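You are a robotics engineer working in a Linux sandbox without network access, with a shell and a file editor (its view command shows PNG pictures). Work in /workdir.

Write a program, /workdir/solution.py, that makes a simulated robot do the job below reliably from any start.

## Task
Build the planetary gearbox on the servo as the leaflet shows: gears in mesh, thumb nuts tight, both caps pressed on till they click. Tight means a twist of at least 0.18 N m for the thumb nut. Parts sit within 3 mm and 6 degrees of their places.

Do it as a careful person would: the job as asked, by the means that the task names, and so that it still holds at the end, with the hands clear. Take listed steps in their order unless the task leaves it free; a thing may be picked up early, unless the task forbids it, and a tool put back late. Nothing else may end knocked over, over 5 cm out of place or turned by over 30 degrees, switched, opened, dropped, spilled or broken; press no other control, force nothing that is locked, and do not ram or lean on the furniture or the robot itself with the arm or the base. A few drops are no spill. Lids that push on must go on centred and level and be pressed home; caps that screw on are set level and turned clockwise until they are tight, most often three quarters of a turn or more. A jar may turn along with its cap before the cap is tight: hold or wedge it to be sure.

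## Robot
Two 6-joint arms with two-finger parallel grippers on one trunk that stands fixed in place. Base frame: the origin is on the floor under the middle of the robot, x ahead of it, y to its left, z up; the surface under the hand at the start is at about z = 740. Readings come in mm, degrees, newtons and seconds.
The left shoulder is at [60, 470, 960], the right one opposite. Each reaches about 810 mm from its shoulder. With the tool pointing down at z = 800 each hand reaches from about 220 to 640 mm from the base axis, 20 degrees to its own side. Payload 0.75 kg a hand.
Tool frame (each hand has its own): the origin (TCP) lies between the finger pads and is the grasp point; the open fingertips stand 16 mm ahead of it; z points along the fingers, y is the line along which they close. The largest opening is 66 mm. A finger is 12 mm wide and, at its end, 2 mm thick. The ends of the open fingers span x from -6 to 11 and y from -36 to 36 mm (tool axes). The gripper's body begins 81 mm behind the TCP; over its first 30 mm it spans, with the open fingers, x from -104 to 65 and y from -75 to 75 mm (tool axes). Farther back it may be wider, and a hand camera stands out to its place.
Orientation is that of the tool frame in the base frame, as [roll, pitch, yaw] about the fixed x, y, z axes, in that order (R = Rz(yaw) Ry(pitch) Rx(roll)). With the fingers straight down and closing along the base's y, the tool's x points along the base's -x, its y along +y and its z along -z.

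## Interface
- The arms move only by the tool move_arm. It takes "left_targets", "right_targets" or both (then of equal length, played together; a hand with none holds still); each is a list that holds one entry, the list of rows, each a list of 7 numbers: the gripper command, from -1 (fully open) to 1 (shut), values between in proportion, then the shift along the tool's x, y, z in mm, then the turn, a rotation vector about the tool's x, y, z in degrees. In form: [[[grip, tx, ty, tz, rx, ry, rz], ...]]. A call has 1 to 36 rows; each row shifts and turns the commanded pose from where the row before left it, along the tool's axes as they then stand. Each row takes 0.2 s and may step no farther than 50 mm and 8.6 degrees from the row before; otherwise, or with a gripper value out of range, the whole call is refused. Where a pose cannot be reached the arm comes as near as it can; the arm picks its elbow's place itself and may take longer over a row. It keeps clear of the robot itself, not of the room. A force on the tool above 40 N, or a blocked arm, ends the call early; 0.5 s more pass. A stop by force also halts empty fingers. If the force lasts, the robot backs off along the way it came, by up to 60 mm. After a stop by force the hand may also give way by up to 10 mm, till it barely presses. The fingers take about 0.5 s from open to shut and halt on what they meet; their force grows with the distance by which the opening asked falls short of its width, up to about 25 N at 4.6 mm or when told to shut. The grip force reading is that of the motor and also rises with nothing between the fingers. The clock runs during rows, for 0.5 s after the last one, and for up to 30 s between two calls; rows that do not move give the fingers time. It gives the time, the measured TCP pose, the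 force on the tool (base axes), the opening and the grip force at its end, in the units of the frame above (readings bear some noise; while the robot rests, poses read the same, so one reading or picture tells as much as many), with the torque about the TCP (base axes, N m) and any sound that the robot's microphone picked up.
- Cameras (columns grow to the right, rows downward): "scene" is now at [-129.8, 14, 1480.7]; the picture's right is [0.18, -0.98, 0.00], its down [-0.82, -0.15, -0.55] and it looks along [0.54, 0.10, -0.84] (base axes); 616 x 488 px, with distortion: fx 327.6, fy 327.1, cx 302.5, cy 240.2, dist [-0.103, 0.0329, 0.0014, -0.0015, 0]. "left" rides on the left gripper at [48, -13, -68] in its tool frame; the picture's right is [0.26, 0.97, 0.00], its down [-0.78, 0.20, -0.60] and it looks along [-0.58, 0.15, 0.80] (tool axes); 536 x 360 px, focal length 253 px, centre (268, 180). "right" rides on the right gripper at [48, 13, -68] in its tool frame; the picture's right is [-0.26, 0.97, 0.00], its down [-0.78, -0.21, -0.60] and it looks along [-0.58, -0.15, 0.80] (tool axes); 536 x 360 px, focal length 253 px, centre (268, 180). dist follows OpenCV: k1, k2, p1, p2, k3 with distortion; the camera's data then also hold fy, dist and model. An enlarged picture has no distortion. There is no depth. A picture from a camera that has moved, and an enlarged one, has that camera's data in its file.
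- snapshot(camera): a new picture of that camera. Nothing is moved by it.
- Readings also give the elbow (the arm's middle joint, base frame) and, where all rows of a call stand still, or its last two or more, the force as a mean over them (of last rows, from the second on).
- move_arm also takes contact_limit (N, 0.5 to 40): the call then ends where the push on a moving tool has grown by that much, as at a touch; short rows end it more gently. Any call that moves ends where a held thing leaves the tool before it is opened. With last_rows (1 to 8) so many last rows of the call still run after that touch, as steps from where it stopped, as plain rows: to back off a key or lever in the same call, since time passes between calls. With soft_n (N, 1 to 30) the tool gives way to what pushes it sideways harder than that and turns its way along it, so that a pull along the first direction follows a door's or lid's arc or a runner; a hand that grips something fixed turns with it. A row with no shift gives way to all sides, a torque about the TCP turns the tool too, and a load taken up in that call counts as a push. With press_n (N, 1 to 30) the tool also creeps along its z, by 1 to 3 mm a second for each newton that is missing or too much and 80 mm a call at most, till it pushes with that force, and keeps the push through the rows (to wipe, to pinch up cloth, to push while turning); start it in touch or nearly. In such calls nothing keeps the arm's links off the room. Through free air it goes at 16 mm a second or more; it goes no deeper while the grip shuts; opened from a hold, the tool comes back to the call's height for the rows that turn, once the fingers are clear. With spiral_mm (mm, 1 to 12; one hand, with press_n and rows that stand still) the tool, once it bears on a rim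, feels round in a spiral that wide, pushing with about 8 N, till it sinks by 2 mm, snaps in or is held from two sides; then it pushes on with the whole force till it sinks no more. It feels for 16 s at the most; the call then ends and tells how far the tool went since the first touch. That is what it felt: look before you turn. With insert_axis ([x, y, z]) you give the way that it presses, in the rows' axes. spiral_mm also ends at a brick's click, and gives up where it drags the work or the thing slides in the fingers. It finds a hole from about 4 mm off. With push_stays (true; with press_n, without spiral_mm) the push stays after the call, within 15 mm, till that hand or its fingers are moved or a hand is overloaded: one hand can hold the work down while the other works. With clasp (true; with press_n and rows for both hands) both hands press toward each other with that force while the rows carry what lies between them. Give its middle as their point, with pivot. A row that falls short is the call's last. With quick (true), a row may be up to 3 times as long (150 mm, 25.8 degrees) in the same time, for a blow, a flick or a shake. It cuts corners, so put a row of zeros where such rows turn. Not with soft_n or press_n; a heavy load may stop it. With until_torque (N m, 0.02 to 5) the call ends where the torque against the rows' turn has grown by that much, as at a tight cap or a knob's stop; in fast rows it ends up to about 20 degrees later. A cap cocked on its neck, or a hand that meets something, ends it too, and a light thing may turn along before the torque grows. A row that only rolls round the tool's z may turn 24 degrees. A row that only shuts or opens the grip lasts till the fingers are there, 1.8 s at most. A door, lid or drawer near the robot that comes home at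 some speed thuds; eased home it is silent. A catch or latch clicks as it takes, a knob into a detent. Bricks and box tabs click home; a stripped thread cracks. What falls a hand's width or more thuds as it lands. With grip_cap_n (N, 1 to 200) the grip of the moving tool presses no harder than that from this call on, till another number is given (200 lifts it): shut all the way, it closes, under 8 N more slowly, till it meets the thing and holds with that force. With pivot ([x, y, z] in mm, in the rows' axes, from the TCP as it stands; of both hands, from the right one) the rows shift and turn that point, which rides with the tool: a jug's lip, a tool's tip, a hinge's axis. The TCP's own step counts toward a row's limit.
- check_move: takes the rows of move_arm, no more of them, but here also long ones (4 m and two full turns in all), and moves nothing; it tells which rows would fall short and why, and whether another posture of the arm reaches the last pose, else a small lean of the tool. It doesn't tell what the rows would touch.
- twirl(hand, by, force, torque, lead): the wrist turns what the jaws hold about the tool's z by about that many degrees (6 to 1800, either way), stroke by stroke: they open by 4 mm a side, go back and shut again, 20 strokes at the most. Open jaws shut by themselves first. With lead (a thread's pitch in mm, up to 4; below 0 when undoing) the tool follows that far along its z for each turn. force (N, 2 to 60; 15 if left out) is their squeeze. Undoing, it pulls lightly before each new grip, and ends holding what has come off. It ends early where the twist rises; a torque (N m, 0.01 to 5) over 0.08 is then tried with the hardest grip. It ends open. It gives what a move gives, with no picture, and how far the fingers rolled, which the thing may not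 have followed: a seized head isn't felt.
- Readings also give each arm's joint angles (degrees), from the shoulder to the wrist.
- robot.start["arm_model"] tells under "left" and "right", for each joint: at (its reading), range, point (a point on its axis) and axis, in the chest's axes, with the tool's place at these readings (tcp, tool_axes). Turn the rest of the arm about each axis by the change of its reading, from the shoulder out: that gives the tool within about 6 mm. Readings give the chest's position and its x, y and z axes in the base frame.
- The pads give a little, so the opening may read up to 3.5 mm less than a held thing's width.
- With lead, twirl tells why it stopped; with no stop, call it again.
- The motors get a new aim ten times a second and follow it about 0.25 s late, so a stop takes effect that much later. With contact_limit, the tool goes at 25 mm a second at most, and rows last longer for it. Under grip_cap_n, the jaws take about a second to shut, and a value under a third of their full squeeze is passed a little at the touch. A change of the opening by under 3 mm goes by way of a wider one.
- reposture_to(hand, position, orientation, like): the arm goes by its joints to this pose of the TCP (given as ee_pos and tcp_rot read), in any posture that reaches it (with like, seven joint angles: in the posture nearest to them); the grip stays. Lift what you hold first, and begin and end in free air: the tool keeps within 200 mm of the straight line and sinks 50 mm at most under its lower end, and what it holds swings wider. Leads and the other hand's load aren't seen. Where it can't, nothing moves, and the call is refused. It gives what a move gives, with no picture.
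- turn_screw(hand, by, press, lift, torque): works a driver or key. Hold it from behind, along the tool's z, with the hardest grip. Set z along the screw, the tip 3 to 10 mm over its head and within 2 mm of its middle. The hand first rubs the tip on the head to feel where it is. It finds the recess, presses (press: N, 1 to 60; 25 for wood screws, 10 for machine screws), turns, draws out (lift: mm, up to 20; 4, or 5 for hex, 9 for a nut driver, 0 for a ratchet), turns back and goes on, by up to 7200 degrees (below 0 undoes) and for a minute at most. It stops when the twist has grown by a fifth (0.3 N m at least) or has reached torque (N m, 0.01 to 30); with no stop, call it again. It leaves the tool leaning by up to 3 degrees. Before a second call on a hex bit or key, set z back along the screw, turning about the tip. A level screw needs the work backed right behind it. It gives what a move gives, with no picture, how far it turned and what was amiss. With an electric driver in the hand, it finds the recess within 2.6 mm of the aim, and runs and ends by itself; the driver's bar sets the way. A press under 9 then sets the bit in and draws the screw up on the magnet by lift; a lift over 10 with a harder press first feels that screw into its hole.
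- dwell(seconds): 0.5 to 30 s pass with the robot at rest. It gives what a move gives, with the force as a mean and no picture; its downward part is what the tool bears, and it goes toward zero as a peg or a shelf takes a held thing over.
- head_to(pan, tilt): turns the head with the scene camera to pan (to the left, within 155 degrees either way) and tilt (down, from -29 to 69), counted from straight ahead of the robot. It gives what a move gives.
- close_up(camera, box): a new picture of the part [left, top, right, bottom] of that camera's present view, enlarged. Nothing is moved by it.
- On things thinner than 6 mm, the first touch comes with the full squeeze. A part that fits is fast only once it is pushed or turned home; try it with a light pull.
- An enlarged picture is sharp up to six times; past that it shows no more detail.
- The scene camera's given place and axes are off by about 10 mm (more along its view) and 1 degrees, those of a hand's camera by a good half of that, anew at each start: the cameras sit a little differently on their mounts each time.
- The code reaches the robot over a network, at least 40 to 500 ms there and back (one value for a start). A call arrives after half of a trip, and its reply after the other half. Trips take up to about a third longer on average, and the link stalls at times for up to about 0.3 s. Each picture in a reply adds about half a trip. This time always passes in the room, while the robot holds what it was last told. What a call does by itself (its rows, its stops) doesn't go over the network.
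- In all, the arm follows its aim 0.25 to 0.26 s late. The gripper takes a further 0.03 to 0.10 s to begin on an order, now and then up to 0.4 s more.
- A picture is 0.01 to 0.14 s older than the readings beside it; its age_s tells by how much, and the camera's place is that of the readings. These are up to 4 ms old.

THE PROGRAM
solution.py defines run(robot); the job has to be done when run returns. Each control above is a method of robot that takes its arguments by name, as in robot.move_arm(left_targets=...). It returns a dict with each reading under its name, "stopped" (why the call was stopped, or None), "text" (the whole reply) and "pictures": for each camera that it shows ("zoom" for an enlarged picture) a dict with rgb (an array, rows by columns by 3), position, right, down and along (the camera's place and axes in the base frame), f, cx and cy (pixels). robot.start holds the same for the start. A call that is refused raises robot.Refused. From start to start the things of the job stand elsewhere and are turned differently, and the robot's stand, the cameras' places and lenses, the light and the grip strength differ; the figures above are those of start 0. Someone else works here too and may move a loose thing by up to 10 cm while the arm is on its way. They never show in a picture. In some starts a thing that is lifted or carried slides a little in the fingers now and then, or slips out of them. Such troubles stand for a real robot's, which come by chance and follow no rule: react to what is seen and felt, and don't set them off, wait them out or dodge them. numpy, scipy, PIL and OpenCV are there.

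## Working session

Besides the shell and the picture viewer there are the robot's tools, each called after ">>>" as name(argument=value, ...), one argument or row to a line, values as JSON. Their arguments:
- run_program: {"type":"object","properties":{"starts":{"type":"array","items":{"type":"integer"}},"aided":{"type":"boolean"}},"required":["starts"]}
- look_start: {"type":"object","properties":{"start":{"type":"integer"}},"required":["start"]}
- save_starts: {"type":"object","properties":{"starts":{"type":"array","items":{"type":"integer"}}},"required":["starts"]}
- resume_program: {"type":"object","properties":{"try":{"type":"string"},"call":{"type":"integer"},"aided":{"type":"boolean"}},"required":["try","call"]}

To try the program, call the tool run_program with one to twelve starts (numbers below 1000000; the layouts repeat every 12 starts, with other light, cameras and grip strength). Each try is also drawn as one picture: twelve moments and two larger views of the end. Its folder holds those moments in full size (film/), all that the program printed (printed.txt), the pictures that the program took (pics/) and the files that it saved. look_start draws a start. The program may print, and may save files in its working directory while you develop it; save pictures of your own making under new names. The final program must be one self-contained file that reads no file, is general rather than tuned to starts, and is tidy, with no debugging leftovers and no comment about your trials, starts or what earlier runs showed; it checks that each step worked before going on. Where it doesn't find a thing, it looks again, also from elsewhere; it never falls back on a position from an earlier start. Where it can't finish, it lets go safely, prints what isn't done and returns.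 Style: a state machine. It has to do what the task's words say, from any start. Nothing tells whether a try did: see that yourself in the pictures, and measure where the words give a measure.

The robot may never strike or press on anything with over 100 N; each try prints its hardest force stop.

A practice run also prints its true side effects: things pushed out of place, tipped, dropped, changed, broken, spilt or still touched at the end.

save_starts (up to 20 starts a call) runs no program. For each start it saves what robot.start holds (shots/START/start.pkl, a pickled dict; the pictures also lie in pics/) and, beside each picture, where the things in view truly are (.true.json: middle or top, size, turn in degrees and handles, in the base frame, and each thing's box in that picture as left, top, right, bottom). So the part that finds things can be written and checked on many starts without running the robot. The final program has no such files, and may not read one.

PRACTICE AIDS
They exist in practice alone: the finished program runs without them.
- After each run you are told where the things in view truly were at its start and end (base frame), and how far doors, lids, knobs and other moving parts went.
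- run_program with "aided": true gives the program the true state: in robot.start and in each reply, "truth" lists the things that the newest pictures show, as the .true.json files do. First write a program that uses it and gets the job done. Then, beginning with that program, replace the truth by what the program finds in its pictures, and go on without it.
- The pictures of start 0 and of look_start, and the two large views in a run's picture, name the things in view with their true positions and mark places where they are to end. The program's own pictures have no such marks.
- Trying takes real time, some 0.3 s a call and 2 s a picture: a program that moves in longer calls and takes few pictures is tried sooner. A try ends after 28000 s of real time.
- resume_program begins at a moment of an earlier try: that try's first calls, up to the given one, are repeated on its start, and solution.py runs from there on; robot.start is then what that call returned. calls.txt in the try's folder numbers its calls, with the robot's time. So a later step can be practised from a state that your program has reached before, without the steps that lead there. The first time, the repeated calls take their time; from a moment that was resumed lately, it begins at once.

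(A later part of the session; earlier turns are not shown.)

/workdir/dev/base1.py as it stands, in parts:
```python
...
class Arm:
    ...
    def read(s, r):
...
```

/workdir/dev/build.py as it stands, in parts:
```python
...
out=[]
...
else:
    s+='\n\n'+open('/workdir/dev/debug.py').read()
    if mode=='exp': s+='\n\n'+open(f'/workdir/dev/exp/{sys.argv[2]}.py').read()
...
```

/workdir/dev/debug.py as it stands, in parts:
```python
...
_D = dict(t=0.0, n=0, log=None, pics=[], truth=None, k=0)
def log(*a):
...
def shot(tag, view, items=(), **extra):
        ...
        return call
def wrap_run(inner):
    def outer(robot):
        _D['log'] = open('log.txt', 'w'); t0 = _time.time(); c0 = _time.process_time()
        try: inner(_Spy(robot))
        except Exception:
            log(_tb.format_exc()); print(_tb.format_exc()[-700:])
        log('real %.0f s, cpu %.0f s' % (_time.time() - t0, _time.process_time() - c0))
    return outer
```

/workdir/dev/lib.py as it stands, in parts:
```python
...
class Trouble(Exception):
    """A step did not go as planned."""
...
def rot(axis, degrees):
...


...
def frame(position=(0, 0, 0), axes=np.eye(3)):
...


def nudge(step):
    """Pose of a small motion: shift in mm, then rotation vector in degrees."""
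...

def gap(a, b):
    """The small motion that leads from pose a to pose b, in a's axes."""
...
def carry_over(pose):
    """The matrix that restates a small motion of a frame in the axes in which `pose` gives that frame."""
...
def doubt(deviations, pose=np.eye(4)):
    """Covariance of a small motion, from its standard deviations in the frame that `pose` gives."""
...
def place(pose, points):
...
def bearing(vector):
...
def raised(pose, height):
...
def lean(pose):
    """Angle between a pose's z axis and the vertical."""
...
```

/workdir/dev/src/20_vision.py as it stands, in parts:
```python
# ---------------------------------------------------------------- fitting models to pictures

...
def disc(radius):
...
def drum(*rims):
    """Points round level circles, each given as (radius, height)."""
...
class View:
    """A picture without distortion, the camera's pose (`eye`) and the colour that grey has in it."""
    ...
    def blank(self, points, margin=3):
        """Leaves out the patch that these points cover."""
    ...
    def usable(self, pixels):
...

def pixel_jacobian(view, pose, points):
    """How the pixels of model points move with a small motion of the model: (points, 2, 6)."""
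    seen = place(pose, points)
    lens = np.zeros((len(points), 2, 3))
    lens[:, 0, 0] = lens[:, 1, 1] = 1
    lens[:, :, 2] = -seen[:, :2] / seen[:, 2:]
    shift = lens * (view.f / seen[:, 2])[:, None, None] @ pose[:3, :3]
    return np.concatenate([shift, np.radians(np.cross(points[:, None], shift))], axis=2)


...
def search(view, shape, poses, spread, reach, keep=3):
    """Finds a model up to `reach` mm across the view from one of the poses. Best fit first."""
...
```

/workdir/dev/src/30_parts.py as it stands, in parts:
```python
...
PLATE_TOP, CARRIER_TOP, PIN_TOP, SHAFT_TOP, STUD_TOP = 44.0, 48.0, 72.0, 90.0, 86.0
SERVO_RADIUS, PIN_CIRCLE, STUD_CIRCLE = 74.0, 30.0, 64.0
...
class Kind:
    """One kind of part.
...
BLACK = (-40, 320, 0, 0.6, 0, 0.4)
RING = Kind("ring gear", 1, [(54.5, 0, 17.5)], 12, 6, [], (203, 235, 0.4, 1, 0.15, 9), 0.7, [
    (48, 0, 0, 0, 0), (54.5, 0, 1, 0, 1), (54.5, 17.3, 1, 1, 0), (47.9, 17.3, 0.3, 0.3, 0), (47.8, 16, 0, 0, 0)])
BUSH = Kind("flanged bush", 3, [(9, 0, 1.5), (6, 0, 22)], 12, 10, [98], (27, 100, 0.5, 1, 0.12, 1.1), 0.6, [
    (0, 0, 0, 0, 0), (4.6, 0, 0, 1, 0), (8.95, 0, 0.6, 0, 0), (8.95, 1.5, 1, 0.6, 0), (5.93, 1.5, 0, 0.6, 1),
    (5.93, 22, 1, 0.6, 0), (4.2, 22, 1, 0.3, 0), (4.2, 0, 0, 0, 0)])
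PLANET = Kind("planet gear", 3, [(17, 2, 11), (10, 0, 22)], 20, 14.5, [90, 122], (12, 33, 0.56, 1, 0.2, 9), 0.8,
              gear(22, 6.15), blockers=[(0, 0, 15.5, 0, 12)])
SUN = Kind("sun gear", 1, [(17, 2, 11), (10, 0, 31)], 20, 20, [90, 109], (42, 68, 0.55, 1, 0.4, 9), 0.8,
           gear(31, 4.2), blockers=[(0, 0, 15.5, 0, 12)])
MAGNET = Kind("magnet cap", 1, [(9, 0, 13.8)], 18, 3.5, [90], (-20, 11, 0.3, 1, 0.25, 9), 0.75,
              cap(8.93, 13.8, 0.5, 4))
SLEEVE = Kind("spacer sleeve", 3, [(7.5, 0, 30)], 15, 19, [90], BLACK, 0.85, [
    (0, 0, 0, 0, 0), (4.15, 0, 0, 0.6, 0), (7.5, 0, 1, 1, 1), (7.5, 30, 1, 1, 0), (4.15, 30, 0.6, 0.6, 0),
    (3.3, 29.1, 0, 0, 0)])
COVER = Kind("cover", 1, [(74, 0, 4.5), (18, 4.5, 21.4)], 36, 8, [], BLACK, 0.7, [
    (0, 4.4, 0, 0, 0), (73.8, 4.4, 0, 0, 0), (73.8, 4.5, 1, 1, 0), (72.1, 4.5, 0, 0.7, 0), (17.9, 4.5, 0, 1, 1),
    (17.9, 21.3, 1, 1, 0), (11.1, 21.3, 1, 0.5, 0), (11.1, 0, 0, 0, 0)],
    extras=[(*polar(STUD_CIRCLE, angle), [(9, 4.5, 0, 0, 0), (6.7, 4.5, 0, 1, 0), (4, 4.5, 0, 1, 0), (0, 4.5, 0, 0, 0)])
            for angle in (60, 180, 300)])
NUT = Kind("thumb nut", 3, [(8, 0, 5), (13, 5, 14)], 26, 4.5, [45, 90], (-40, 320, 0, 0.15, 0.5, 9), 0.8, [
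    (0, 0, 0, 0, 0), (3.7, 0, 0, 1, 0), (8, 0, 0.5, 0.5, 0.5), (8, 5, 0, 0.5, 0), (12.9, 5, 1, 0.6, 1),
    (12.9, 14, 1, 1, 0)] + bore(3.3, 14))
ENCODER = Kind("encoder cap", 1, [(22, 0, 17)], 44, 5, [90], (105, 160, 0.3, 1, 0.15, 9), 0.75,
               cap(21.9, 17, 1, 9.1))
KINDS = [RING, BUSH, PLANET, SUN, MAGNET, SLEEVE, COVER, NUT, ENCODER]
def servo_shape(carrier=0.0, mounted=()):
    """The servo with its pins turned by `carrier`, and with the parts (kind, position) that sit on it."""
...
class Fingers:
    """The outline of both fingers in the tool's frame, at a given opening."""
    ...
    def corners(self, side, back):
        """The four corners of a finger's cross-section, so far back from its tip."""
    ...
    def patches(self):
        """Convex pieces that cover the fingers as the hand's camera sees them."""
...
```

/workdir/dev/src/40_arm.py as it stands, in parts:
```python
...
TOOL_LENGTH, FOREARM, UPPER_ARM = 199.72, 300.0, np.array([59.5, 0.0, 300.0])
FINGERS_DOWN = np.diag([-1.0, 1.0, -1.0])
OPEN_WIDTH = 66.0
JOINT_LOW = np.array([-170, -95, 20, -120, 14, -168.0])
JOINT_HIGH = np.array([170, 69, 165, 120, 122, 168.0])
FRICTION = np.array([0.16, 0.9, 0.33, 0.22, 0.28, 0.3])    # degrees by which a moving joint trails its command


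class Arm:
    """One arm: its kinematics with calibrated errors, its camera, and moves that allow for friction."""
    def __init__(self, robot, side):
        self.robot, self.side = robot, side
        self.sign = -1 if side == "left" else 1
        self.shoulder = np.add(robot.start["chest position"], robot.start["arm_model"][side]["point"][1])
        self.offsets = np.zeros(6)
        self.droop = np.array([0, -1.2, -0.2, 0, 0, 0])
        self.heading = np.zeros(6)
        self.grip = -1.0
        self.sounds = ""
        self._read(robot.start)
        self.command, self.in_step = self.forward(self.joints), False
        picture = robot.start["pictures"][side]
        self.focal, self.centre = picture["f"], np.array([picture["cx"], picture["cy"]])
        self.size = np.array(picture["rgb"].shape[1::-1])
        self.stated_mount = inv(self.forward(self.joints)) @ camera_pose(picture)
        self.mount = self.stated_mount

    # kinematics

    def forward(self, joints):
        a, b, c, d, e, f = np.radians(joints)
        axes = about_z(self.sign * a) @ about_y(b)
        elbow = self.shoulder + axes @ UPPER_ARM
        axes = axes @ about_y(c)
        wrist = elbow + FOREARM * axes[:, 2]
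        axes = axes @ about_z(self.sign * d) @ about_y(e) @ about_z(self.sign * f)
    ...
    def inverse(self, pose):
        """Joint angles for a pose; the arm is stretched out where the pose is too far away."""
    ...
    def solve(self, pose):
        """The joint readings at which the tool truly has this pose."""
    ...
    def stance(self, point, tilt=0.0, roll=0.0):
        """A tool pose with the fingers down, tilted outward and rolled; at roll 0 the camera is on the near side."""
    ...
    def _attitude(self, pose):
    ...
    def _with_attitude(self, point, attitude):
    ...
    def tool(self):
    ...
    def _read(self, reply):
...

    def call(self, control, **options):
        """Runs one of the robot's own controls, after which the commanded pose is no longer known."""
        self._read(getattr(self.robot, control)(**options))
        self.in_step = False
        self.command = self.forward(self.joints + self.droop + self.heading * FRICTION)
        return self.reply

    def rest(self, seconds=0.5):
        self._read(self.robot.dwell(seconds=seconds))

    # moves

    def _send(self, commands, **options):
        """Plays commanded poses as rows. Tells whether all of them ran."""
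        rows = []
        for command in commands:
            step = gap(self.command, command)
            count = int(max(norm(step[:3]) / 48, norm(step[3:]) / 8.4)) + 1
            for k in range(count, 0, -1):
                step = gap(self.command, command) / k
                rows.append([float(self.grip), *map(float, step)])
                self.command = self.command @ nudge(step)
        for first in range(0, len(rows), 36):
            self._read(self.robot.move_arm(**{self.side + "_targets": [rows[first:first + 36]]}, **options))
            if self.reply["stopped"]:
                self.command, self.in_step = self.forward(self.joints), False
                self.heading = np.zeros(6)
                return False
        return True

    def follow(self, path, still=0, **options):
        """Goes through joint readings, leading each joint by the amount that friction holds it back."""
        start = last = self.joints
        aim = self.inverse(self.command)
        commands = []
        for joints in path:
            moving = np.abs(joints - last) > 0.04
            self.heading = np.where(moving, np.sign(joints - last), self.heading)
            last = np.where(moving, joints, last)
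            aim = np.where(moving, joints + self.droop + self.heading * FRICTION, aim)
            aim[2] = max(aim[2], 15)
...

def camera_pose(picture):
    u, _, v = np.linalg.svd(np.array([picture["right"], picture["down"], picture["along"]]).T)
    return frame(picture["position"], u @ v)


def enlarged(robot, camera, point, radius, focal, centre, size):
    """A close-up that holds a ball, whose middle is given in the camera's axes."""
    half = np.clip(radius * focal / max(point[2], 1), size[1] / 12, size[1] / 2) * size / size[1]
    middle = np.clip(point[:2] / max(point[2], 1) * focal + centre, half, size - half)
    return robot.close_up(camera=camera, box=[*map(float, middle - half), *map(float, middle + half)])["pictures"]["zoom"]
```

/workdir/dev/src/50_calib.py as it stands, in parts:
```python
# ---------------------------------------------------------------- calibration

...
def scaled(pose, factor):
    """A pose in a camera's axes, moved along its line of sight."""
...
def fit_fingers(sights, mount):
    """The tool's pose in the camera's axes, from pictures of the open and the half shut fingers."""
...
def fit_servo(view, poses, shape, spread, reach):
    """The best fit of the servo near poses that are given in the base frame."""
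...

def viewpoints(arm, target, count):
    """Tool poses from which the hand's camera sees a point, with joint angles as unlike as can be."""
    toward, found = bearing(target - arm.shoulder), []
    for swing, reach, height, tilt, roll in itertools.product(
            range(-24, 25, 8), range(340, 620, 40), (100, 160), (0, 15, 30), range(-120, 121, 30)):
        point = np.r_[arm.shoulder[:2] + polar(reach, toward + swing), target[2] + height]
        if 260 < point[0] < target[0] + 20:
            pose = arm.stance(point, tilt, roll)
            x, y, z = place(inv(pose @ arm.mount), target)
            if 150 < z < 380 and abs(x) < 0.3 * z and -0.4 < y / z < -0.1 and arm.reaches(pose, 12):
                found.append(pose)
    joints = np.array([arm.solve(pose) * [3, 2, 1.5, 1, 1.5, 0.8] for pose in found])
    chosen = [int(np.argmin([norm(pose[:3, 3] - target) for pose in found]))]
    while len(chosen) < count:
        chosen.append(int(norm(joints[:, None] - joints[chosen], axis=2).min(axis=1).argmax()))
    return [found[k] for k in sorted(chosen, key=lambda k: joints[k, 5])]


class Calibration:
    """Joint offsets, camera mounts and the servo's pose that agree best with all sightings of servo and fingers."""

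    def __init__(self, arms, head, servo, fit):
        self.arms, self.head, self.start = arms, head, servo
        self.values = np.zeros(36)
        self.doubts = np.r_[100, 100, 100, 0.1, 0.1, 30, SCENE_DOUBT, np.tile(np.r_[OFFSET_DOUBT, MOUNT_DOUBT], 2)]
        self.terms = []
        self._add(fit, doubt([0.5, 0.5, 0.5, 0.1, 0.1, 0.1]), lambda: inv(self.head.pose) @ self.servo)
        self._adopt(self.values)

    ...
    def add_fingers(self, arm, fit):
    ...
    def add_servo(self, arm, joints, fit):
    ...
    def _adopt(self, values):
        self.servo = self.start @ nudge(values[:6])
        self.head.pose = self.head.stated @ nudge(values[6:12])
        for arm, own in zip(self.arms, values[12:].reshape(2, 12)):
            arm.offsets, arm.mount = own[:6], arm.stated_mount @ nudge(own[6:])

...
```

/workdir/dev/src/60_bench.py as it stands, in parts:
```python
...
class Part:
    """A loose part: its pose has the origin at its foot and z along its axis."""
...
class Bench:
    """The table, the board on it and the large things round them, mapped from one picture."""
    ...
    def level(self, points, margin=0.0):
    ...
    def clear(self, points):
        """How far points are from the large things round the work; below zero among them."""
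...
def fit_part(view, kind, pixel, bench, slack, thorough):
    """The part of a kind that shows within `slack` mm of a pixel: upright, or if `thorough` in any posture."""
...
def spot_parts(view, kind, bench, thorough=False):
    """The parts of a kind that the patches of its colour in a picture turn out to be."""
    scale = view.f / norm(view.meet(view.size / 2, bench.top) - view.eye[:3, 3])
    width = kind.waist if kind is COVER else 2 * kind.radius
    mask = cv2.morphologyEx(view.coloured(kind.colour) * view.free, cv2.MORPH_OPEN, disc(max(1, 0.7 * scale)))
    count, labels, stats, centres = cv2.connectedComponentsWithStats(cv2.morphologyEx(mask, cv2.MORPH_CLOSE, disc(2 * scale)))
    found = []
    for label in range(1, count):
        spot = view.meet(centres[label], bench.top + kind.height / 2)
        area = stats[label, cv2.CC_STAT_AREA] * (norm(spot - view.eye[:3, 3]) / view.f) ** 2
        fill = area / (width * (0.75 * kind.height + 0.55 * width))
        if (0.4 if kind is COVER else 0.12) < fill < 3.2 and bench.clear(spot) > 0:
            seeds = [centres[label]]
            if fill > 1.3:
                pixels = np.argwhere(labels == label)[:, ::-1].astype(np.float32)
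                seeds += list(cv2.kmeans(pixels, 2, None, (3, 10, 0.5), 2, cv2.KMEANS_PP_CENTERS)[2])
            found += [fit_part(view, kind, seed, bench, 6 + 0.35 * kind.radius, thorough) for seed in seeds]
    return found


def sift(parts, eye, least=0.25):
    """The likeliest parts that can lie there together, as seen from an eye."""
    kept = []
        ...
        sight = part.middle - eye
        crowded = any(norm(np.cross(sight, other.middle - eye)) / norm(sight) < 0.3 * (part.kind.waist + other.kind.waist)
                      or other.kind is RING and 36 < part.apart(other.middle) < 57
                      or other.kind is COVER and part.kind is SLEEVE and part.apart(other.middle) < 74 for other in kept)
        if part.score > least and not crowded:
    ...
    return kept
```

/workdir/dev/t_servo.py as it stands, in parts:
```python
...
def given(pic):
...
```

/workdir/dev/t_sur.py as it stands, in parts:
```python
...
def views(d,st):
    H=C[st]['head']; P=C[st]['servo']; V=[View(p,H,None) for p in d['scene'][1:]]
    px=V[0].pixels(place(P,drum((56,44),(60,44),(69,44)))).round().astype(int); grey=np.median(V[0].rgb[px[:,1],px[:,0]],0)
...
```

```bash
cd /workdir/dev; python3 - <<'E'
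s=open('src/60_bench.py').read()
s=s.replace('''        crowded = any(norm(np.cross(sight, other.middle - eye)) / norm(sight) < 0.3 * (part.kind.waist + other.kind.waist)
''','''        crowded = any(norm(np.cross(sight, other.middle - eye)) / norm(sight) < min(other.kind.radius, 24) + 1
''')
s=s.replace("bench.clear(spot) > 0:","bench.clear(spot) > -12:")
s=s.replace("disc(max(1, 0.7 * scale)))","disc(max(1, (1.8 if kind.colour is BLACK else 0.7) * scale)))")
open('src/60_bench.py','w').write(s)

s=open('src/40_arm.py').read()
s=s.replace('''FRICTION = np.array([0.16, 0.9, 0.33, 0.22, 0.28, 0.3])    # degrees by which a moving joint trails its command
''','''FRICTION = np.array([0.14, 0, 0.38, 0.18, 0.25, 0.25])    # degrees by which a moving joint trails its command
SHOULDER_DROOP, SHOULDER_FRICTION, ELBOW_DROOP = -0.00245, 0.00175, -0.38    # the first two per mm of the wrist's reach
''')
a=s.index("        self.droop = np.array([0, -1.2"); b=s.index("    # kinematics")
s=s[:a]+'''        self.heading = np.zeros(6)
        self.trims = np.zeros((2, 6))
        self.grip = -1.0
        self.held = None
        self._read(robot.start)
        self.command, self.in_step = self.forward(self.joints), False
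        picture = robot.start["pictures"][side]
        self.camera = Camera(robot, side, picture)
        self.mount = self.stated_mount = inv(self.command) @ camera_pose(picture)

'''+s[b:]
a=s.index("    def call(self"); 
s=s[:a]+'''    def call(self, control, **options):
        """Runs one of the robot's own controls, after which the commanded pose is no longer known."""
        self._read(getattr(self.robot, control)(**options))
        self._lose_step()
        return self.reply

    def _lose_step(self):
        self.in_step, self.heading = False, np.zeros(6)
        self.command = self.forward(self.joints + self.lead(self.joints))

    def rest(self, seconds=0.5):
        self._read(self.robot.dwell(seconds=seconds))

    # moves

    def lead(self, joints):
        """How far the command must lie beyond a joint's angle for it to get there, against weight and friction."""
        reach = 306 * np.sin(np.radians(joints[1] + 11.2)) + FOREARM * np.sin(np.radians(joints[1] + joints[2]))
        lead = self.heading * FRICTION + np.abs(self.heading) * np.where(self.heading > 0, *self.trims)
        return lead + [0, reach * (SHOULDER_DROOP + self.heading[1] * SHOULDER_FRICTION), ELBOW_DROOP, 0, 0, 0]

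    def send(self, commands, **options):
        """Plays commanded poses as rows. Tells whether all of them ran."""
        rows = []
        for command in commands:
            step = gap(self.command, command)
            count = int(max(norm(step[:3]) / 48, norm(step[3:]) / 8.4)) + 1
            for k in range(count, 0, -1):
                step = gap(self.command, command) / k
                rows.append([float(self.grip), *map(float, step)])
                self.command = self.command @ nudge(step)
        for first in range(0, len(rows), 36):
            self._read(self.robot.move_arm(**{self.side + "_targets": [rows[first:first + 36]]}, **options))
            if self.reply["stopped"]:
                self._lose_step()
                self.command = self.forward(self.joints)
                return False
        return True

    def follow(self, path, still=0, **options):
        """Goes through joint readings, leading each joint by the amount that friction holds it back."""
        last, aim, commands = self.joints, self.inverse(self.command), []
        for joints in path:
            moving = np.abs(joints - last) > 0.04
            self.heading = np.where(moving, np.sign(joints - last), self.heading)
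            last = np.where(moving, joints, last)
            aim = np.where(moving, joints + self.lead(joints), aim)
            aim[2] = max(aim[2], 15)
            commands.append(self.forward(aim))
        return self.send(commands + commands[-1:] * still, **options)

    def _learn(self, goal, before):
        """Adjusts the lead of the joints that were to move, by how far they fell short."""
        asked = np.abs(goal - before) > 0.04
        self.trims[(self.heading < 0).astype(int), range(6)] += 0.6 * asked * np.clip(goal - self.joints, -0.6, 0.6)
        self.trims = np.clip(self.trims, -1.2, 1.2)

    def line(self, start, goal, step=40.0, turn=7.0):
        """Tool poses along a straight line."""
        first, last = self._attitude(start), self._attitude(goal)
        run = goal[:3, 3] - start[:3, 3]
        count = int(max(norm(run) / step, norm(last - first) / turn)) + 1
        return [self._with_attitude(start[:3, 3] + share * run, first + share * (last - first))
                for share in np.arange(1, count + 1) / count]

    def move(self, *goals, step=40.0, ease=4.0):
        """Goes through free air by straight lines, slowly over the last `ease` mm."""
        stops = [self.tool, *goals]
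        path = [self.solve(pose) for start, goal in zip(stops, goals) for pose in self.line(start, goal, step)]
        before = path[-2] if len(path) > 1 else self.joints
        length = max(norm(gap(self.forward(before), self.forward(path[-1])) * [1, 1, 1, 2, 2, 2]), 1e-6)
        if length > 2 * ease:
            path[-1:-1] = [path[-1] + (before - path[-1]) * ease * k / length for k in (1.0, 0.3)]
        if not self.follow(path, still=1):
            raise Trouble(f"the {self.side} arm was stopped on its way")

    def settle(self, goal, across=0.6, along=1.5, tries=6):
        """Corrects small errors until the fingertips are within the given mm of the goal, sideways and in height."""
        for _ in range(tries + 1):
            miss = place(self.tool, FINGERTIP) - place(goal, FINGERTIP)
            twist = norm(gap(self.tool, goal)[3:])
            log("   settle", miss, twist, self.solve(goal) - self.joints, self.heading.astype(int))  #D
            if np.hypot(*miss[:2]) < across and abs(miss[2]) < along and twist < 1.2:
                return True
            before, joints = self.joints, self._cheapest(goal)
            self.follow([joints], still=1)
            self._learn(joints, before)
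        return False

    def _cheapest(self, goal):
        """Joint readings that bring the fingertips to the goal while the wrist, which sticks and slips, stays as it is."""
        joints = self.solve(goal)
        keep = np.abs(joints - self.joints) < [0, 0, 0, 0.45, 0.45, 0.6]
        joints = np.where(keep, self.joints, joints)
        tips = [place(self.forward(joints + self.offsets + 0.01 * unit), FINGERTIP) for unit in np.eye(7, 6, -1)[:4]]
        rows = (np.array(tips[1:]) - tips[0]).T * 100
        joints[:3] += np.linalg.solve(rows.T @ rows + 0.05 * np.eye(3), rows.T @ (place(goal, FINGERTIP) - tips[0]))
        return joints

    def synchronise(self):
        """Makes the commanded pose known again, by naming it outright. For free air only."""
        if not self.in_step:
            self.heading = np.zeros(6)
            command = self.forward(self.joints + self.lead(self.joints))
            self._read(self.robot.reposture_to(
                hand=self.side, position=command[:3, 3].tolist(),
                orientation=Rotation.from_matrix(command[:3, :3]).as_euler("xyz", degrees=True).tolist()))
            self.command, self.in_step = command, True

    def jaws(self, width, **options):
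        """Opens the fingers to a width, or shuts them with width 0."""
        self.grip = 1 - 2 * min(width, OPEN_WIDTH) / OPEN_WIDTH
        self.send([self.command] * 2, **options)

    def look(self, point=None, radius=0.0):
        """A picture from the hand's camera with the fingers left out, enlarged round a ball where one is given."""
        view = self.camera.look(self.tool @ self.mount, point, radius)
        for patch in Fingers(self.width).patches():
            view.blank(place(inv(self.mount), patch), 1.5 * view.f / self.camera.focal)
        return view
'''
s=s.replace("OPEN_WIDTH = 66.0\n","OPEN_WIDTH, FINGERTIP = 66.0, np.array([0.0, 0.0, 16.0])\n")
open('src/40_arm.py','w').write(s)

s=open('src/20_vision.py').read()
s=s.replace('''def pixel_jacobian''','''def camera_pose(picture):
    u, _, v = np.linalg.svd(np.array([picture["right"], picture["down"], picture["along"]]).T)
    return frame(picture["position"], u @ v)


class Camera:
    """One of the robot's cameras."""

    def __init__(self, robot, name, picture):
        self.robot, self.name = robot, name
        self.focal, self.centre = picture["f"], np.array([picture["cx"], picture["cy"]])
        self.size = np.array(picture["rgb"].shape[1::-1])
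        self.grey = np.full(3, 180.0)

    def look(self, eye, point=None, radius=0.0):
        """The whole picture, or a close-up that holds a ball round a point."""
        middle, half = self.size / 2, self.size / 2
        if point is not None:
            x, y, z = place(inv(eye), point)
            half = half * np.clip(2 * radius * self.focal / max(z, 1) / self.size[1], 1 / 6, 1)
            middle = np.clip(np.array([x, y]) / max(z, 1) * self.focal + self.centre, half, self.size - half)
        box = [*map(float, middle - half), *map(float, middle + half)]
        return View(self.robot.close_up(camera=self.name, box=box)["pictures"]["zoom"], eye, self.grey)


def pixel_jacobian''')
open('src/20_vision.py','w').write(s)

s=open('src/50_calib.py').read()
s=s.replace('''def viewpoints(''','''def plate_colour(view, servo):
    """The colour that the servo's grey plate has in a picture."""
    pixels = view.pixels(place(servo, drum((56, PLATE_TOP), (60, PLATE_TOP), (69, PLATE_TOP))))
    columns, rows = pixels[view.usable(pixels)].round().astype(int).T
    return np.median(view.rgb[rows, columns], axis=0)


def viewpoints(''')
s=s.replace('''    def __init__(self, arms, head, servo, fit):
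        self.arms, self.head, self.start = arms, head, servo''','''    def __init__(self, arms, eye, servo, fit):
        self.arms, self.stated_eye, self.start = arms, eye, servo''')
s=s.replace("inv(self.head.pose) @ self.servo","inv(self.eye) @ self.servo").replace("self.head.pose = self.head.stated @","self.eye = self.stated_eye @")
s=s.replace("Joint offsets, camera mounts and","Joint offsets, the cameras' places and")
open('src/50_calib.py','w').write(s)

s=open('debug.py').read()
s=s.replace('''def wrap_run(inner):''','''class _P(_pickle.Pickler):
    def persistent_id(s, o):
        if isinstance(o, _Spy): return '_robot'
        if isinstance(o, (type, Kind)):
            for k, v in globals().items():
                if v is o and (isinstance(o, Kind) or o.__module__ == Kind.__module__): return k
class _U(_pickle.Unpickler):
    def persistent_load(s, k): return _D.get('robot') if k == '_robot' else globals()[k]
def checkpoint(job, tag):
    if _D['log'] is None: return
    _os.makedirs('ck', exist_ok=True); log('==', tag)
    _P(open('ck/%d.pkl' % _D['n'], 'wb')).dump((job, tag, _D['n']))
def restore(robot=None, path=None):
    _D['robot'] = robot
    job, tag, _D['n'] = _U(open(path or open('/workdir/dev/resume.txt').read().strip(), 'rb')).load()
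    return job, tag
def truth(name=''):
    return [(t['name'][:9], t['centre'], t['tilt'], t['yaw']) for t in _D['truth'] or [] if name in t['name']]
def wrap_run(inner):''')
open('debug.py','w').write(s)
E
cat > src/70_plan.py <<'E'
# ---------------------------------------------------------------- planning grasps and ways

HOVER = 55.0
HAND_BODY = np.array(
    [(x, y, -81) for x in np.linspace(-30, 65, 6) for y in np.linspace(-75, 75, 9)]
    + [(x, y, z) for x in (-30, 65) for y in np.linspace(-75, 75, 7) for z in (-96, -111)]
    + [(x, y, z) for x, z in ((-55, -90), (-80, -92), (-104, -94), (-100, -115)) for y in (-24, 0, 24)]
    + [(x, y, -64) for x in (38, 60) for y in (-24, 0, 24)], float)


def hand_points(width):
    """Points that outline the hand in the tool's frame; those of the fingertips come first."""
    fingers = Fingers(width)
    return np.vstack([fingers.corners(side, back) for back in (0, 7, 14, 24, 36, 50, 65) for side in (-1, 1)] + [HAND_BODY])


class Space:
    """What a hand must keep clear of: the bench, the servo and the loose parts."""

    def __init__(self, bench, servo, parts):
        self.bench = bench
        foot = servo[2, 3]
        posts = [(*servo[:2, 3], SERVO_RADIUS, foot + 93), (*servo[:2, 3], 24, foot + 102)]
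        for part in parts:
            if part.kind is RING:
                posts += [(*place(part.pose, rim)[:2], 9, part.pose[2, 3] + RING.height) for rim in drum((48, 0))]
            elif lean(part.pose) < 10:
                posts += [(*part.pose[:2, 3], radius, part.pose[2, 3] + top) for radius, _, top in part.kind.drums]
            else:
                hull = place(part.pose, part.kind.hull)
                posts.append((*part.middle[:2], norm(hull[:, :2] - part.middle[:2], axis=1).max(), hull[:, 2].max()))
        self.posts = np.array(posts)

    def gap_to_things(self, points):
        x, y, radius, top = self.posts.T[:, :, None]
        return np.maximum(np.hypot(points[:, 0] - x, points[:, 1] - y) - radius, points[:, 2] - top).min()

    def gap_to_bench(self, points):
        return (points[:, 2] - self.bench.level(points, 2)).min()

    def trespass(self, points):
        """How deep low points reach in among the large things, whose heights are not known."""
        return np.minimum(8 - self.bench.clear(points), (self.bench.table + 110 - points[:, 2]) / 2).max()

    def crowding(self, pose, points):
        """A cost that grows as the hand comes near things."""
        points = place(pose, points)
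        return (max(0, 7 - self.gap_to_things(points)) ** 2 + max(0, 7 - self.gap_to_bench(points[24:])) ** 2
                + 4 * max(0, 1 - self.gap_to_bench(points[:24])) ** 2 + 0.8 * max(0, self.trespass(points)))


def upright_frame(pose):
    """A part's pose with the spin about its own axis taken out."""
    tilt = np.cross((0, 0, 1), pose[:3, 2])
    axis = tilt / norm(tilt) if norm(tilt) > 1e-6 else np.array([1.0, 0, 0])
    return frame(pose[:3, 3], nudge(np.r_[0, 0, 0, axis * lean(pose)])[:3, :3])


class Grasp:
    """A way to take a part: the fingers close across `yaw`, and lean by `tilt` about the line along which they close."""

    def __init__(self, arm, part, yaw, tilt, cost=0.0):
        self.arm, self.part, self.yaw, self.tilt, self.cost = arm, part, yaw, tilt, cost
        kind = part.kind
        self.opening = min(kind.waist + 14, OPEN_WIDTH)
        slant = np.radians(tilt)
        height = kind.hold + 4 * np.cos(slant) + 5 * abs(np.sin(slant))
        self.pose = (upright_frame(part.pose) @ frame((0, 0, height), rot("z", yaw))
                     @ frame((0, 48.5 * (kind is RING), 0), rot("y", -tilt) @ FINGERS_DOWN)
                     @ frame((-(kind is not NUT) * 1.5 - abs(np.sin(slant)) * 2, 0, -12)))

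    def backed(self, distance):
        return backed(self.pose, distance)


def backed(pose, distance):
    """A tool pose drawn back, half along the fingers and half upward."""
    way = np.array([0, 0, 1]) - pose[:3, 2]
    return frame(way * distance / norm(way)) @ pose


def awkwardness(arm, pose):
    """A cost for joint angles near their limits; infinite beyond them."""
    joints = arm.solve(pose)
    if (joints < JOINT_LOW).any() or (joints > JOINT_HIGH).any():
        return np.inf
    return 0.03 * abs(joints[5]) + 0.04 * abs(joints[3]) + 0.4 * max(0, 34 - joints[2]) + 0.4 * max(0, 26 - joints[4])


def grasps(arm, part, space, tilts):
    """The grasps that an arm can reach, cheapest first."""
    found, swing = [], bearing(part.middle - arm.shoulder)
    points = hand_points(min(part.kind.waist + 14, OPEN_WIDTH))
    for yaw, tilt in itertools.product(range(-180, 180, 15), tilts):
        grasp = Grasp(arm, part, swing + yaw, tilt)
        grasp.cost = max(awkwardness(arm, grasp.pose), awkwardness(arm, grasp.backed(HOVER)))
        if grasp.cost < np.inf and grasp.pose[2, 2] < -0.55:
            grasp.cost += max(space.crowding(grasp.backed(back), points) for back in (0, 25, HOVER)) + 0.15 * abs(tilt)
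            found.append(grasp)
    return sorted(found, key=lambda grasp: grasp.cost)


def way(arm, start, goal, space, points):
    """The stops of the lowest way from one tool pose to another that passes clear over things, or None."""
    for height in max(start[2, 3], goal[2, 3]) + np.arange(0, 200, 12):
        up, over = raised(start, height - start[2, 3]), raised(goal, height - goal[2, 3])
        poses = arm.line(up, over, 25, 12)
        joints = np.array([arm.solve(pose) for pose in poses])
        if (joints[:, 3:] < JOINT_LOW[3:] - 2).any() or (joints[:, 3:] > JOINT_HIGH[3:] + 4).any():
            continue
        swept = np.vstack([place(pose, points) for pose in poses])
        near = max(space.trespass(place(pose, points)) for pose in (start, goal))
        if space.gap_to_things(swept) > 14 and space.gap_to_bench(swept) > 14 and space.trespass(swept) <= max(near, 0):
            return [up, over, goal]
    return None
E
cat > src/80_cell.py <<'E'
# ---------------------------------------------------------------- seeing and handling parts

HEAD_PAN, HEAD_TILT = 10, 50
PARKS = {"left": np.array([330.0, 480.0, 1000.0]), "right": np.array([330.0, -400.0, 1000.0])}
TILES = [(x, y) for x in (350, 620) for y in (380, 100, -180)]


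class Load:
    """A part in a hand, with its pose in the tool's frame."""

    def __init__(self, kind, pose, width):
        self.kind, self.pose, self.width = kind, pose, width


class Cell:
    """The robot, what it knows of the scene, and the steps that move loose parts about."""

    def __init__(self, robot):
        self.robot = robot
        self.arms = self.left, self.right = Arm(robot, "left"), Arm(robot, "right")
        self.scene = Camera(robot, "scene", robot.start["pictures"]["scene"])
        self.eye = self.servo = self.bench = None
        self.carrier, self.mounted, self.parts = 0.0, [], []

    def space(self, without=None):
        return Space(self.bench, self.servo, [part for part in self.parts if part is not without])

    # getting to know the scene

    def calibrate(self):
        """Finds the servo, then the errors of cameras and joints from pictures of it and of the fingers."""
        fingers = {}
        for arm in self.arms:
            arm.synchronise()
            sights = []
            for width in (26, OPEN_WIDTH):
                arm.jaws(width)
                view = arm.camera.look(arm.mount, (0, 0, -6), 14 + 0.3 * width)
                sights.insert(0, (view, Fingers(arm.width)))
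            fingers[arm] = fit_fingers(sights, arm.mount)
            log("fingers", fingers[arm].score)  #D
            arm.move(arm.stance(PARKS[arm.side]))
        self.robot.head_to(pan=HEAD_PAN, tilt=HEAD_TILT)
        self.eye = camera_pose(self.robot.snapshot(camera="scene")["pictures"]["scene"])
        shape = servo_shape()
        view = self.scene.look(self.eye, (480, 100, 745), 400)
        seeds = [frame((x, y, 749), rot("z", yaw)) for x in (400, 520, 640) for y in range(-120, 361, 120) for yaw in range(0, 120, 20)]
        servo = self.eye @ fit_servo(view, seeds, shape, doubt([40, 40, 8, 1, 1, 15]), 80).pose
        close = self.scene.look(self.eye, servo[:3, 3] + (0, 0, 45), 120)
        fit = fit_servo(close, [servo @ frame(axes=rot("z", yaw)) for yaw in range(-60, 60, 6)], shape, doubt([40, 40, 20, 2, 2, 10]), 15)
        servo = self.eye @ fit.pose
        self.scene.grey = view.grey = plate_colour(close, servo)
        calibration = Calibration(self.arms, self.eye, frame(servo[:3, 3], rot("z", bearing(servo[:3, 0]))), fit)
        for arm in self.arms:
            calibration.add_fingers(arm, fingers[arm])
        calibration.solve()
        for arm in self.arms:
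            greys = []
            for pose in viewpoints(arm, calibration.servo[:3, 3] + (0, 0, 55), 7 if arm is self.left else 5):
                arm.move(pose)
                near = arm.look(calibration.servo[:3, 3] + (0, 0, 55), 125)
                seen = [inv(near.eye) @ calibration.servo @ frame(axes=rot("z", yaw)) for yaw in (-4, 0, 4)]
                fit = fit_servo(near, [near.eye @ scaled(pose, factor) for pose in seen for factor in (0.95, 1, 1.05)],
                                shape, doubt([30, 30, 30, 5, 5, 5]), 45)
                log("view", fit.score, fit.share)  #D
                if fit.score > 0.5:
                    calibration.add_servo(arm, arm.joints, fit)
                    greys.append(plate_colour(near, near.eye @ fit.pose))
            arm.camera.grey = np.median(greys, axis=0)
            arm.move(arm.stance(PARKS[arm.side]))
        misses = calibration.solve()
        log("calibration", misses.round(1), calibration.values[12:], calibration.servo[:3, 3])  #D
        self.eye = view.eye = calibration.eye
        self.servo = calibration.servo
        self.bench = Bench(view, self.servo)

    def park(self, arm):
        if norm(arm.tool[:3, 3] - PARKS[arm.side]) > 40:
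            self.travel(arm, arm.stance(PARKS[arm.side]))

    def mask_servo(self, view):
        top = max([PLATE_TOP] + [z + kind.height for kind, (_, _, z) in self.mounted])
        view.blank(place(inv(view.eye) @ self.servo, drum((67, 0), (SERVO_RADIUS, 38), (SERVO_RADIUS, top))), 2)

    def survey(self):
        """Looks over the whole bench for loose parts."""
        for arm in self.arms:
            self.park(arm)
        found = []
        for x, y in TILES:
            view = self.scene.look(self.eye, (x, y, self.bench.top), 170)
            self.mask_servo(view)
            found += [part for kind in KINDS for part in spot_parts(view, kind, self.bench)]
        self.parts = sift(found, self.eye[:3, 3], 0.2)
        log("survey", *["%s%s %.2f;" % (p.kind.name[:7], p.middle.round(), p.score) for p in self.parts])  #D

    # moving about

    def outline(self, arm):
        """The points of a hand and its load, in the tool's frame."""
        points = hand_points(arm.width)
        return np.vstack([points, place(arm.held.pose, arm.held.kind.hull)]) if arm.held else points

    def travel(self, arm, goal):
        other = self.right if arm is self.left else self.left
        if norm(goal[:3, 3] - PARKS[arm.side]) > 1:
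            self.park(other)
        arm.synchronise()
        stops = way(arm, arm.tool, goal, self.space(), self.outline(arm))
        if stops is None:
            raise Trouble("there is no clear way for the hand")
        arm.move(*stops, step=30 if arm.held else 45)

    def inspect(self, arm, part):
        """Looks at a part from close by and notes its pose. Tells whether it is there."""
        kind = part.kind
        view = arm.look(part.middle, kind.radius + 28)
        self.mask_servo(view)
        seen = fit_part(view, kind, view.pixels(part.middle[None])[0], self.bench, 20, True)
        shot("part", view, [(kind.shape, inv(view.eye) @ seen.pose)], kind=kind.name, prior=part.pose)  #D
        log("inspect", kind.name, seen.score, "moved", seen.middle - part.middle, "lean", lean(seen.pose), "z", seen.pose[2, 3] - self.bench.top)  #D
        if seen.score > 0.45:
            part.pose, part.score = seen.pose, seen.score
            if lean(part.pose) < 3:
                part.pose = frame(part.pose[:3, 3], rot("z", bearing(part.pose[:3, 0])))
        return seen.score > 0.45

    def pick(self, grasp):
        """Takes a part and lifts it a little."""
        arm, part = grasp.arm, grasp.part
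        arm.grip = 1 - 2 * grasp.opening / OPEN_WIDTH
        self.travel(arm, grasp.backed(HOVER))
        if not self.inspect(arm, part):
            raise Trouble(f"the {part.kind.name} is not where it was seen")
        grasp = Grasp(arm, part, grasp.yaw, grasp.tilt)
        above = grasp.backed(part.kind.height - part.kind.hold + 7)
        arm.move(above)
        arm.settle(above, 1.2, 3)
        arm.move(grasp.pose, step=5, ease=2)
        arm.settle(grasp.pose, 1.0, 0.9, 3)
        arm.jaws(0)
        log("gripped", arm.width, arm.reply[arm.side + "_grasp_force"], gap(grasp.pose, arm.tool))  #D
        if not -5 < arm.width - part.kind.waist < 2:
            arm.jaws(grasp.opening)
            arm.move(grasp.backed(HOVER))
            raise Trouble(f"the fingers missed the {part.kind.name}")
        pose = inv(arm.tool) @ part.pose
        pose[1, 3] = (inv(grasp.pose) @ part.pose)[1, 3]
        arm.held = Load(part.kind, pose, arm.width)
        self.parts.remove(part)
        arm.move(raised(arm.tool, 35), step=12)

    def see_load(self, arm):
        """Measures how the held part sits in the fingers."""
        load = arm.held
        kind = load.kind
        view = arm.look(place(arm.tool @ load.pose, (0, 0, kind.height / 2)), kind.radius + 14)
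        grip = frame(place(inv(load.pose), (0, 0, 12)), load.pose[:3, :3].T)
        prior = inv(arm.mount) @ load.pose
        fits = search(view, kind.shape, [prior @ frame((0, 0, shift)) for shift in (-3, 0, 3)], doubt([2, 0.5, 2, 1, 3, 3], grip), 6)
        shot("load", view, [(kind.shape, fits[0].pose)], kind=kind.name, prior=prior, mount=arm.mount, width=arm.width)  #D
        log("load", fits[0].score, fits[0].share, "shift", carry_over(inv(grip)) @ gap(prior, fits[0].pose), "pose", (arm.mount @ fits[0].pose)[:3, 2:].T.ravel(), "sd", np.sqrt(np.diag(inv(fits[0].info + 1e-3 * np.eye(6)))))  #D
        load.pose = arm.mount @ fits[0].pose
        return fits[0].score

    def see_servo(self, arm, point, slack=3.0):
        """Measures the servo's pose as this hand's camera sees it near a point of it."""
        view = arm.look(place(self.servo, np.multiply(point, [0.5, 0.5, 0]) + [0, 0, 60]), 70)
        if arm.held:
            for piece in arm.held.kind.pieces[arm.held.kind is COVER:] if arm.held.kind is not RING else ():
                view.blank(place(inv(arm.mount) @ arm.held.pose, piece))
        shape = servo_shape(self.carrier, self.mounted)
        fit = fit_servo(view, [self.servo], shape, doubt([slack, slack, 1.5, 0.4, 0.4, slack], frame(point)), 2 * slack)
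        shot("servo", view, [(shape, fit.pose)], prior=self.servo, mounted=[(k.name, p) for k, p in self.mounted])  #D
        log("servo", fit.score, fit.share, "shift", carry_over(frame(-np.array(point))) @ gap(self.servo, view.eye @ fit.pose))  #D
        return view.eye @ fit.pose, fit.score

    def put_down(self, arm, goal):
        """Sets the held part down, with the tool at about a goal pose."""
        load = arm.held
        self.travel(arm, raised(goal, 22))
        self.see_load(arm)
        pose = goal @ load.pose
        goal = raised(goal, self.bench.level(pose[:3, 3]) - place(pose, load.kind.hull)[:, 2].min())
        arm.move(raised(goal, 6))
        arm.settle(raised(goal, 6), 2, 1.5, 2)
        arm.move(raised(goal, -2), step=2)
        log("put down", gap(goal, arm.tool), arm.force)  #D
        pose = arm.tool @ load.pose
        arm.jaws(load.kind.waist + 12)
        arm.held = None
        arm.move(backed(arm.tool, HOVER), step=15)
        part = Part(load.kind, frame(np.r_[pose[:2, 3], self.bench.level(pose[:3, 3])], rot("z", bearing(pose[:3, 0]))), 0.8)
        self.parts.append(part)
        return part
E
cat > exp/e1.py <<'E'
def run(robot):
    c=Cell(robot); c.calibrate(); c.survey(); checkpoint(c,'surveyed')
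    L=c.left
    log(truth('servo'))
    for kind in (BUSH,PLANET,SUN,SLEEVE,NUT,MAGNET,ENCODER,RING):
        G=[g for p in c.parts if p.kind is kind and p.score>.6 for g in grasps(L,p,c.space(p),[0])[:1]]
        if not G: continue
        g=min(G,key=lambda g:g.cost); log('grasp',kind.name,g.part.middle,g.yaw,g.cost)
        try:
            c.pick(g); p=c.put_down(L,g.pose); c.inspect(L,p)
        except Trouble as e: log('trouble',e)
        checkpoint(c,'after '+kind.name)
E
python3 build.py exp e1; python3 build.py lib; sed -i 's/View(p,H,None)/View(p,H,None)/' t_sur.py; python3 t_sur.py | grep -A1 '^[49] '
```

```text
exp 1352 lines
lib 1336 lines
4 t 2.8 73 17 board [548. 118. 747.] [314. 140.] miss []
     spacer [381.0, 228.0] e8.7 s0.26 lean 0/90;
--
9 t 3.0 88 17 board [540. 122. 747.] [314. 140.] miss []
     spacer [677.0, 91.0] e13.6 s0.81 lean 0/0; planet [405.0, 445.0] e7.7 s0.54 lean 0/23;
```

>>> run_program(
  starts=[0,3],
  aided=true,
)

```text
start 0: the program ran to its end; ended at 266 s after 174 calls; force stops 0; side effects: none; picture: runs/007_start0/film.png
truly, at the start (base frame, mm): gearbox servo middle [540.0, 120.0, 794.0], turned -90.0 degrees; ring gear middle [594.0, 287.0, 758.0], turned -74.0 degrees; flanged bush middle [575.0, 384.0, 760.0], turned 61.0 degrees; planet gear middle [661.0, 434.0, 760.0], turned 39.0 degrees; flanged bush middle [401.0, 37.0, 760.0], turned 143.0 degrees; planet gear middle [503.0, 389.0, 760.0], turned -86.0 degrees; flanged bush middle [419.0, 191.0, 760.0], turned 179.0 degrees; planet gear middle [301.0, 177.0, 751.0], turned 35.0 degrees; sun gear middle [331.0, 268.0, 755.0], turned 149.0 degrees; spacer sleeve middle [334.0, -185.0, 755.0], turned -152.0 degrees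; spacer sleeve middle [324.0, 46.0, 755.0], turned 76.0 degrees; spacer sleeve middle [405.0, -172.0, 764.0], turned -119.0 degrees; gearbox cover middle [609.0, -134.0, 760.0], turned -93.0 degrees; magnet cap middle [355.0, 209.0, 747.0], turned -4.0 degrees; thumb nut middle [481.0, 308.0, 756.0], turned 139.0 degrees; thumb nut middle [348.0, -45.0, 747.0], turned 89.0 degrees
truly, at the end (base frame, mm): gearbox servo middle [540.0, 120.0, 794.0], turned -90.0 degrees; ring gear middle [598.0, 287.0, 758.0], turned -74.0 degrees; flanged bush middle [575.0, 384.0, 760.0], turned 61.0 degrees; planet gear middle [661.0, 434.0, 760.0], turned 39.0 degrees; flanged bush middle [401.0, 37.0, 760.0], turned 143.0 degrees; planet gear middle [505.0, 390.0, 760.0], turned -86.0 degrees; flanged bush middle [420.0, 193.0, 760.0], turned 180.0 degrees; planet gear middle [301.0, 177.0, 751.0], turned 35.0 degrees; sun gear middle [332.0, 268.0, 755.0], turned 150.0 degrees; spacer sleeve middle [334.0, -185.0, 755.0], turned -152.0 degrees; spacer sleeve middle [325.0, 47.0, 755.0], turned 76.0 degrees; spacer sleeve middle [405.0, -172.0, 764.0], turned -119.0 degrees; gearbox cover middle [609.0, -134.0, 760.0], turned -94.0 degrees; magnet cap middle [356.0, 210.0, 747.0], turned -4.0 degrees; thumb nut middle [483.0, 309.0, 756.0], turned 141.0 degrees; thumb nut middle [348.0, -45.0, 747.0], turned 89.0 degrees

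start 3: the program ran to its end; ended at 313 s after 175 calls; force stops 0; side effects: none; picture: runs/007_start3/film.png
truly, at the start (base frame, mm): gearbox servo middle [501.0, 115.0, 794.0], turned 8.0 degrees; ring gear middle [533.0, 299.0, 758.0], turned -131.0 degrees; flanged bush middle [284.0, 306.0, 751.0], turned 44.0 degrees; planet gear middle [607.0, 429.0, 760.0], turned -47.0 degrees; flanged bush middle [324.0, 143.0, 751.0], turned -53.0 degrees; planet gear middle [656.0, 160.0, 760.0], turned -117.0 degrees; flanged bush middle [407.0, 392.0, 760.0], turned 160.0 degrees; planet gear middle [757.0, 404.0, 751.0], turned 73.0 degrees; sun gear middle [422.0, 311.0, 764.0], turned 111.0 degrees; spacer sleeve middle [343.0, 306.0, 755.0], turned -160.0 degrees; spacer sleeve middle [617.0, 65.0, 764.0], turned -152.0 degrees; spacer sleeve middle [547.0, -172.0, 764.0], turned -32.0 degrees; gearbox cover middle [605.0, -64.0, 760.0], turned -8.0 degrees; magnet cap middle [510.0, 429.0, 756.0], turned 0.0 degrees; thumb nut middle [346.0, 235.0, 747.0], turned 28.0 degrees; thumb nut middle [605.0, -180.0, 756.0], turned -18.0 degrees
truly, at the end (base frame, mm): gearbox servo middle [501.0, 115.0, 794.0], turned 8.0 degrees; ring gear middle [534.0, 300.0, 758.0], turned -133.0 degrees; flanged bush middle [284.0, 306.0, 751.0], turned 44.0 degrees; planet gear middle [606.0, 428.0, 760.0], turned -47.0 degrees; flanged bush middle [324.0, 143.0, 751.0], turned -53.0 degrees; planet gear middle [656.0, 160.0, 760.0], turned -117.0 degrees; flanged bush middle [407.0, 392.0, 760.0], turned 159.0 degrees; planet gear middle [757.0, 404.0, 751.0], turned 73.0 degrees; sun gear middle [424.0, 311.0, 764.0], turned 111.0 degrees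; spacer sleeve middle [345.0, 308.0, 755.0], turned -161.0 degrees; spacer sleeve middle [617.0, 65.0, 764.0], turned -152.0 degrees; spacer sleeve middle [547.0, -172.0, 764.0], turned -32.0 degrees; gearbox cover middle [605.0, -64.0, 760.0], turned -8.0 degrees; magnet cap middle [513.0, 428.0, 756.0], turned -1.0 degrees; thumb nut middle [348.0, 233.0, 747.0], turned 30.0 degrees; thumb nut middle [605.0, -180.0, 756.0], turned -18.0 degrees
```

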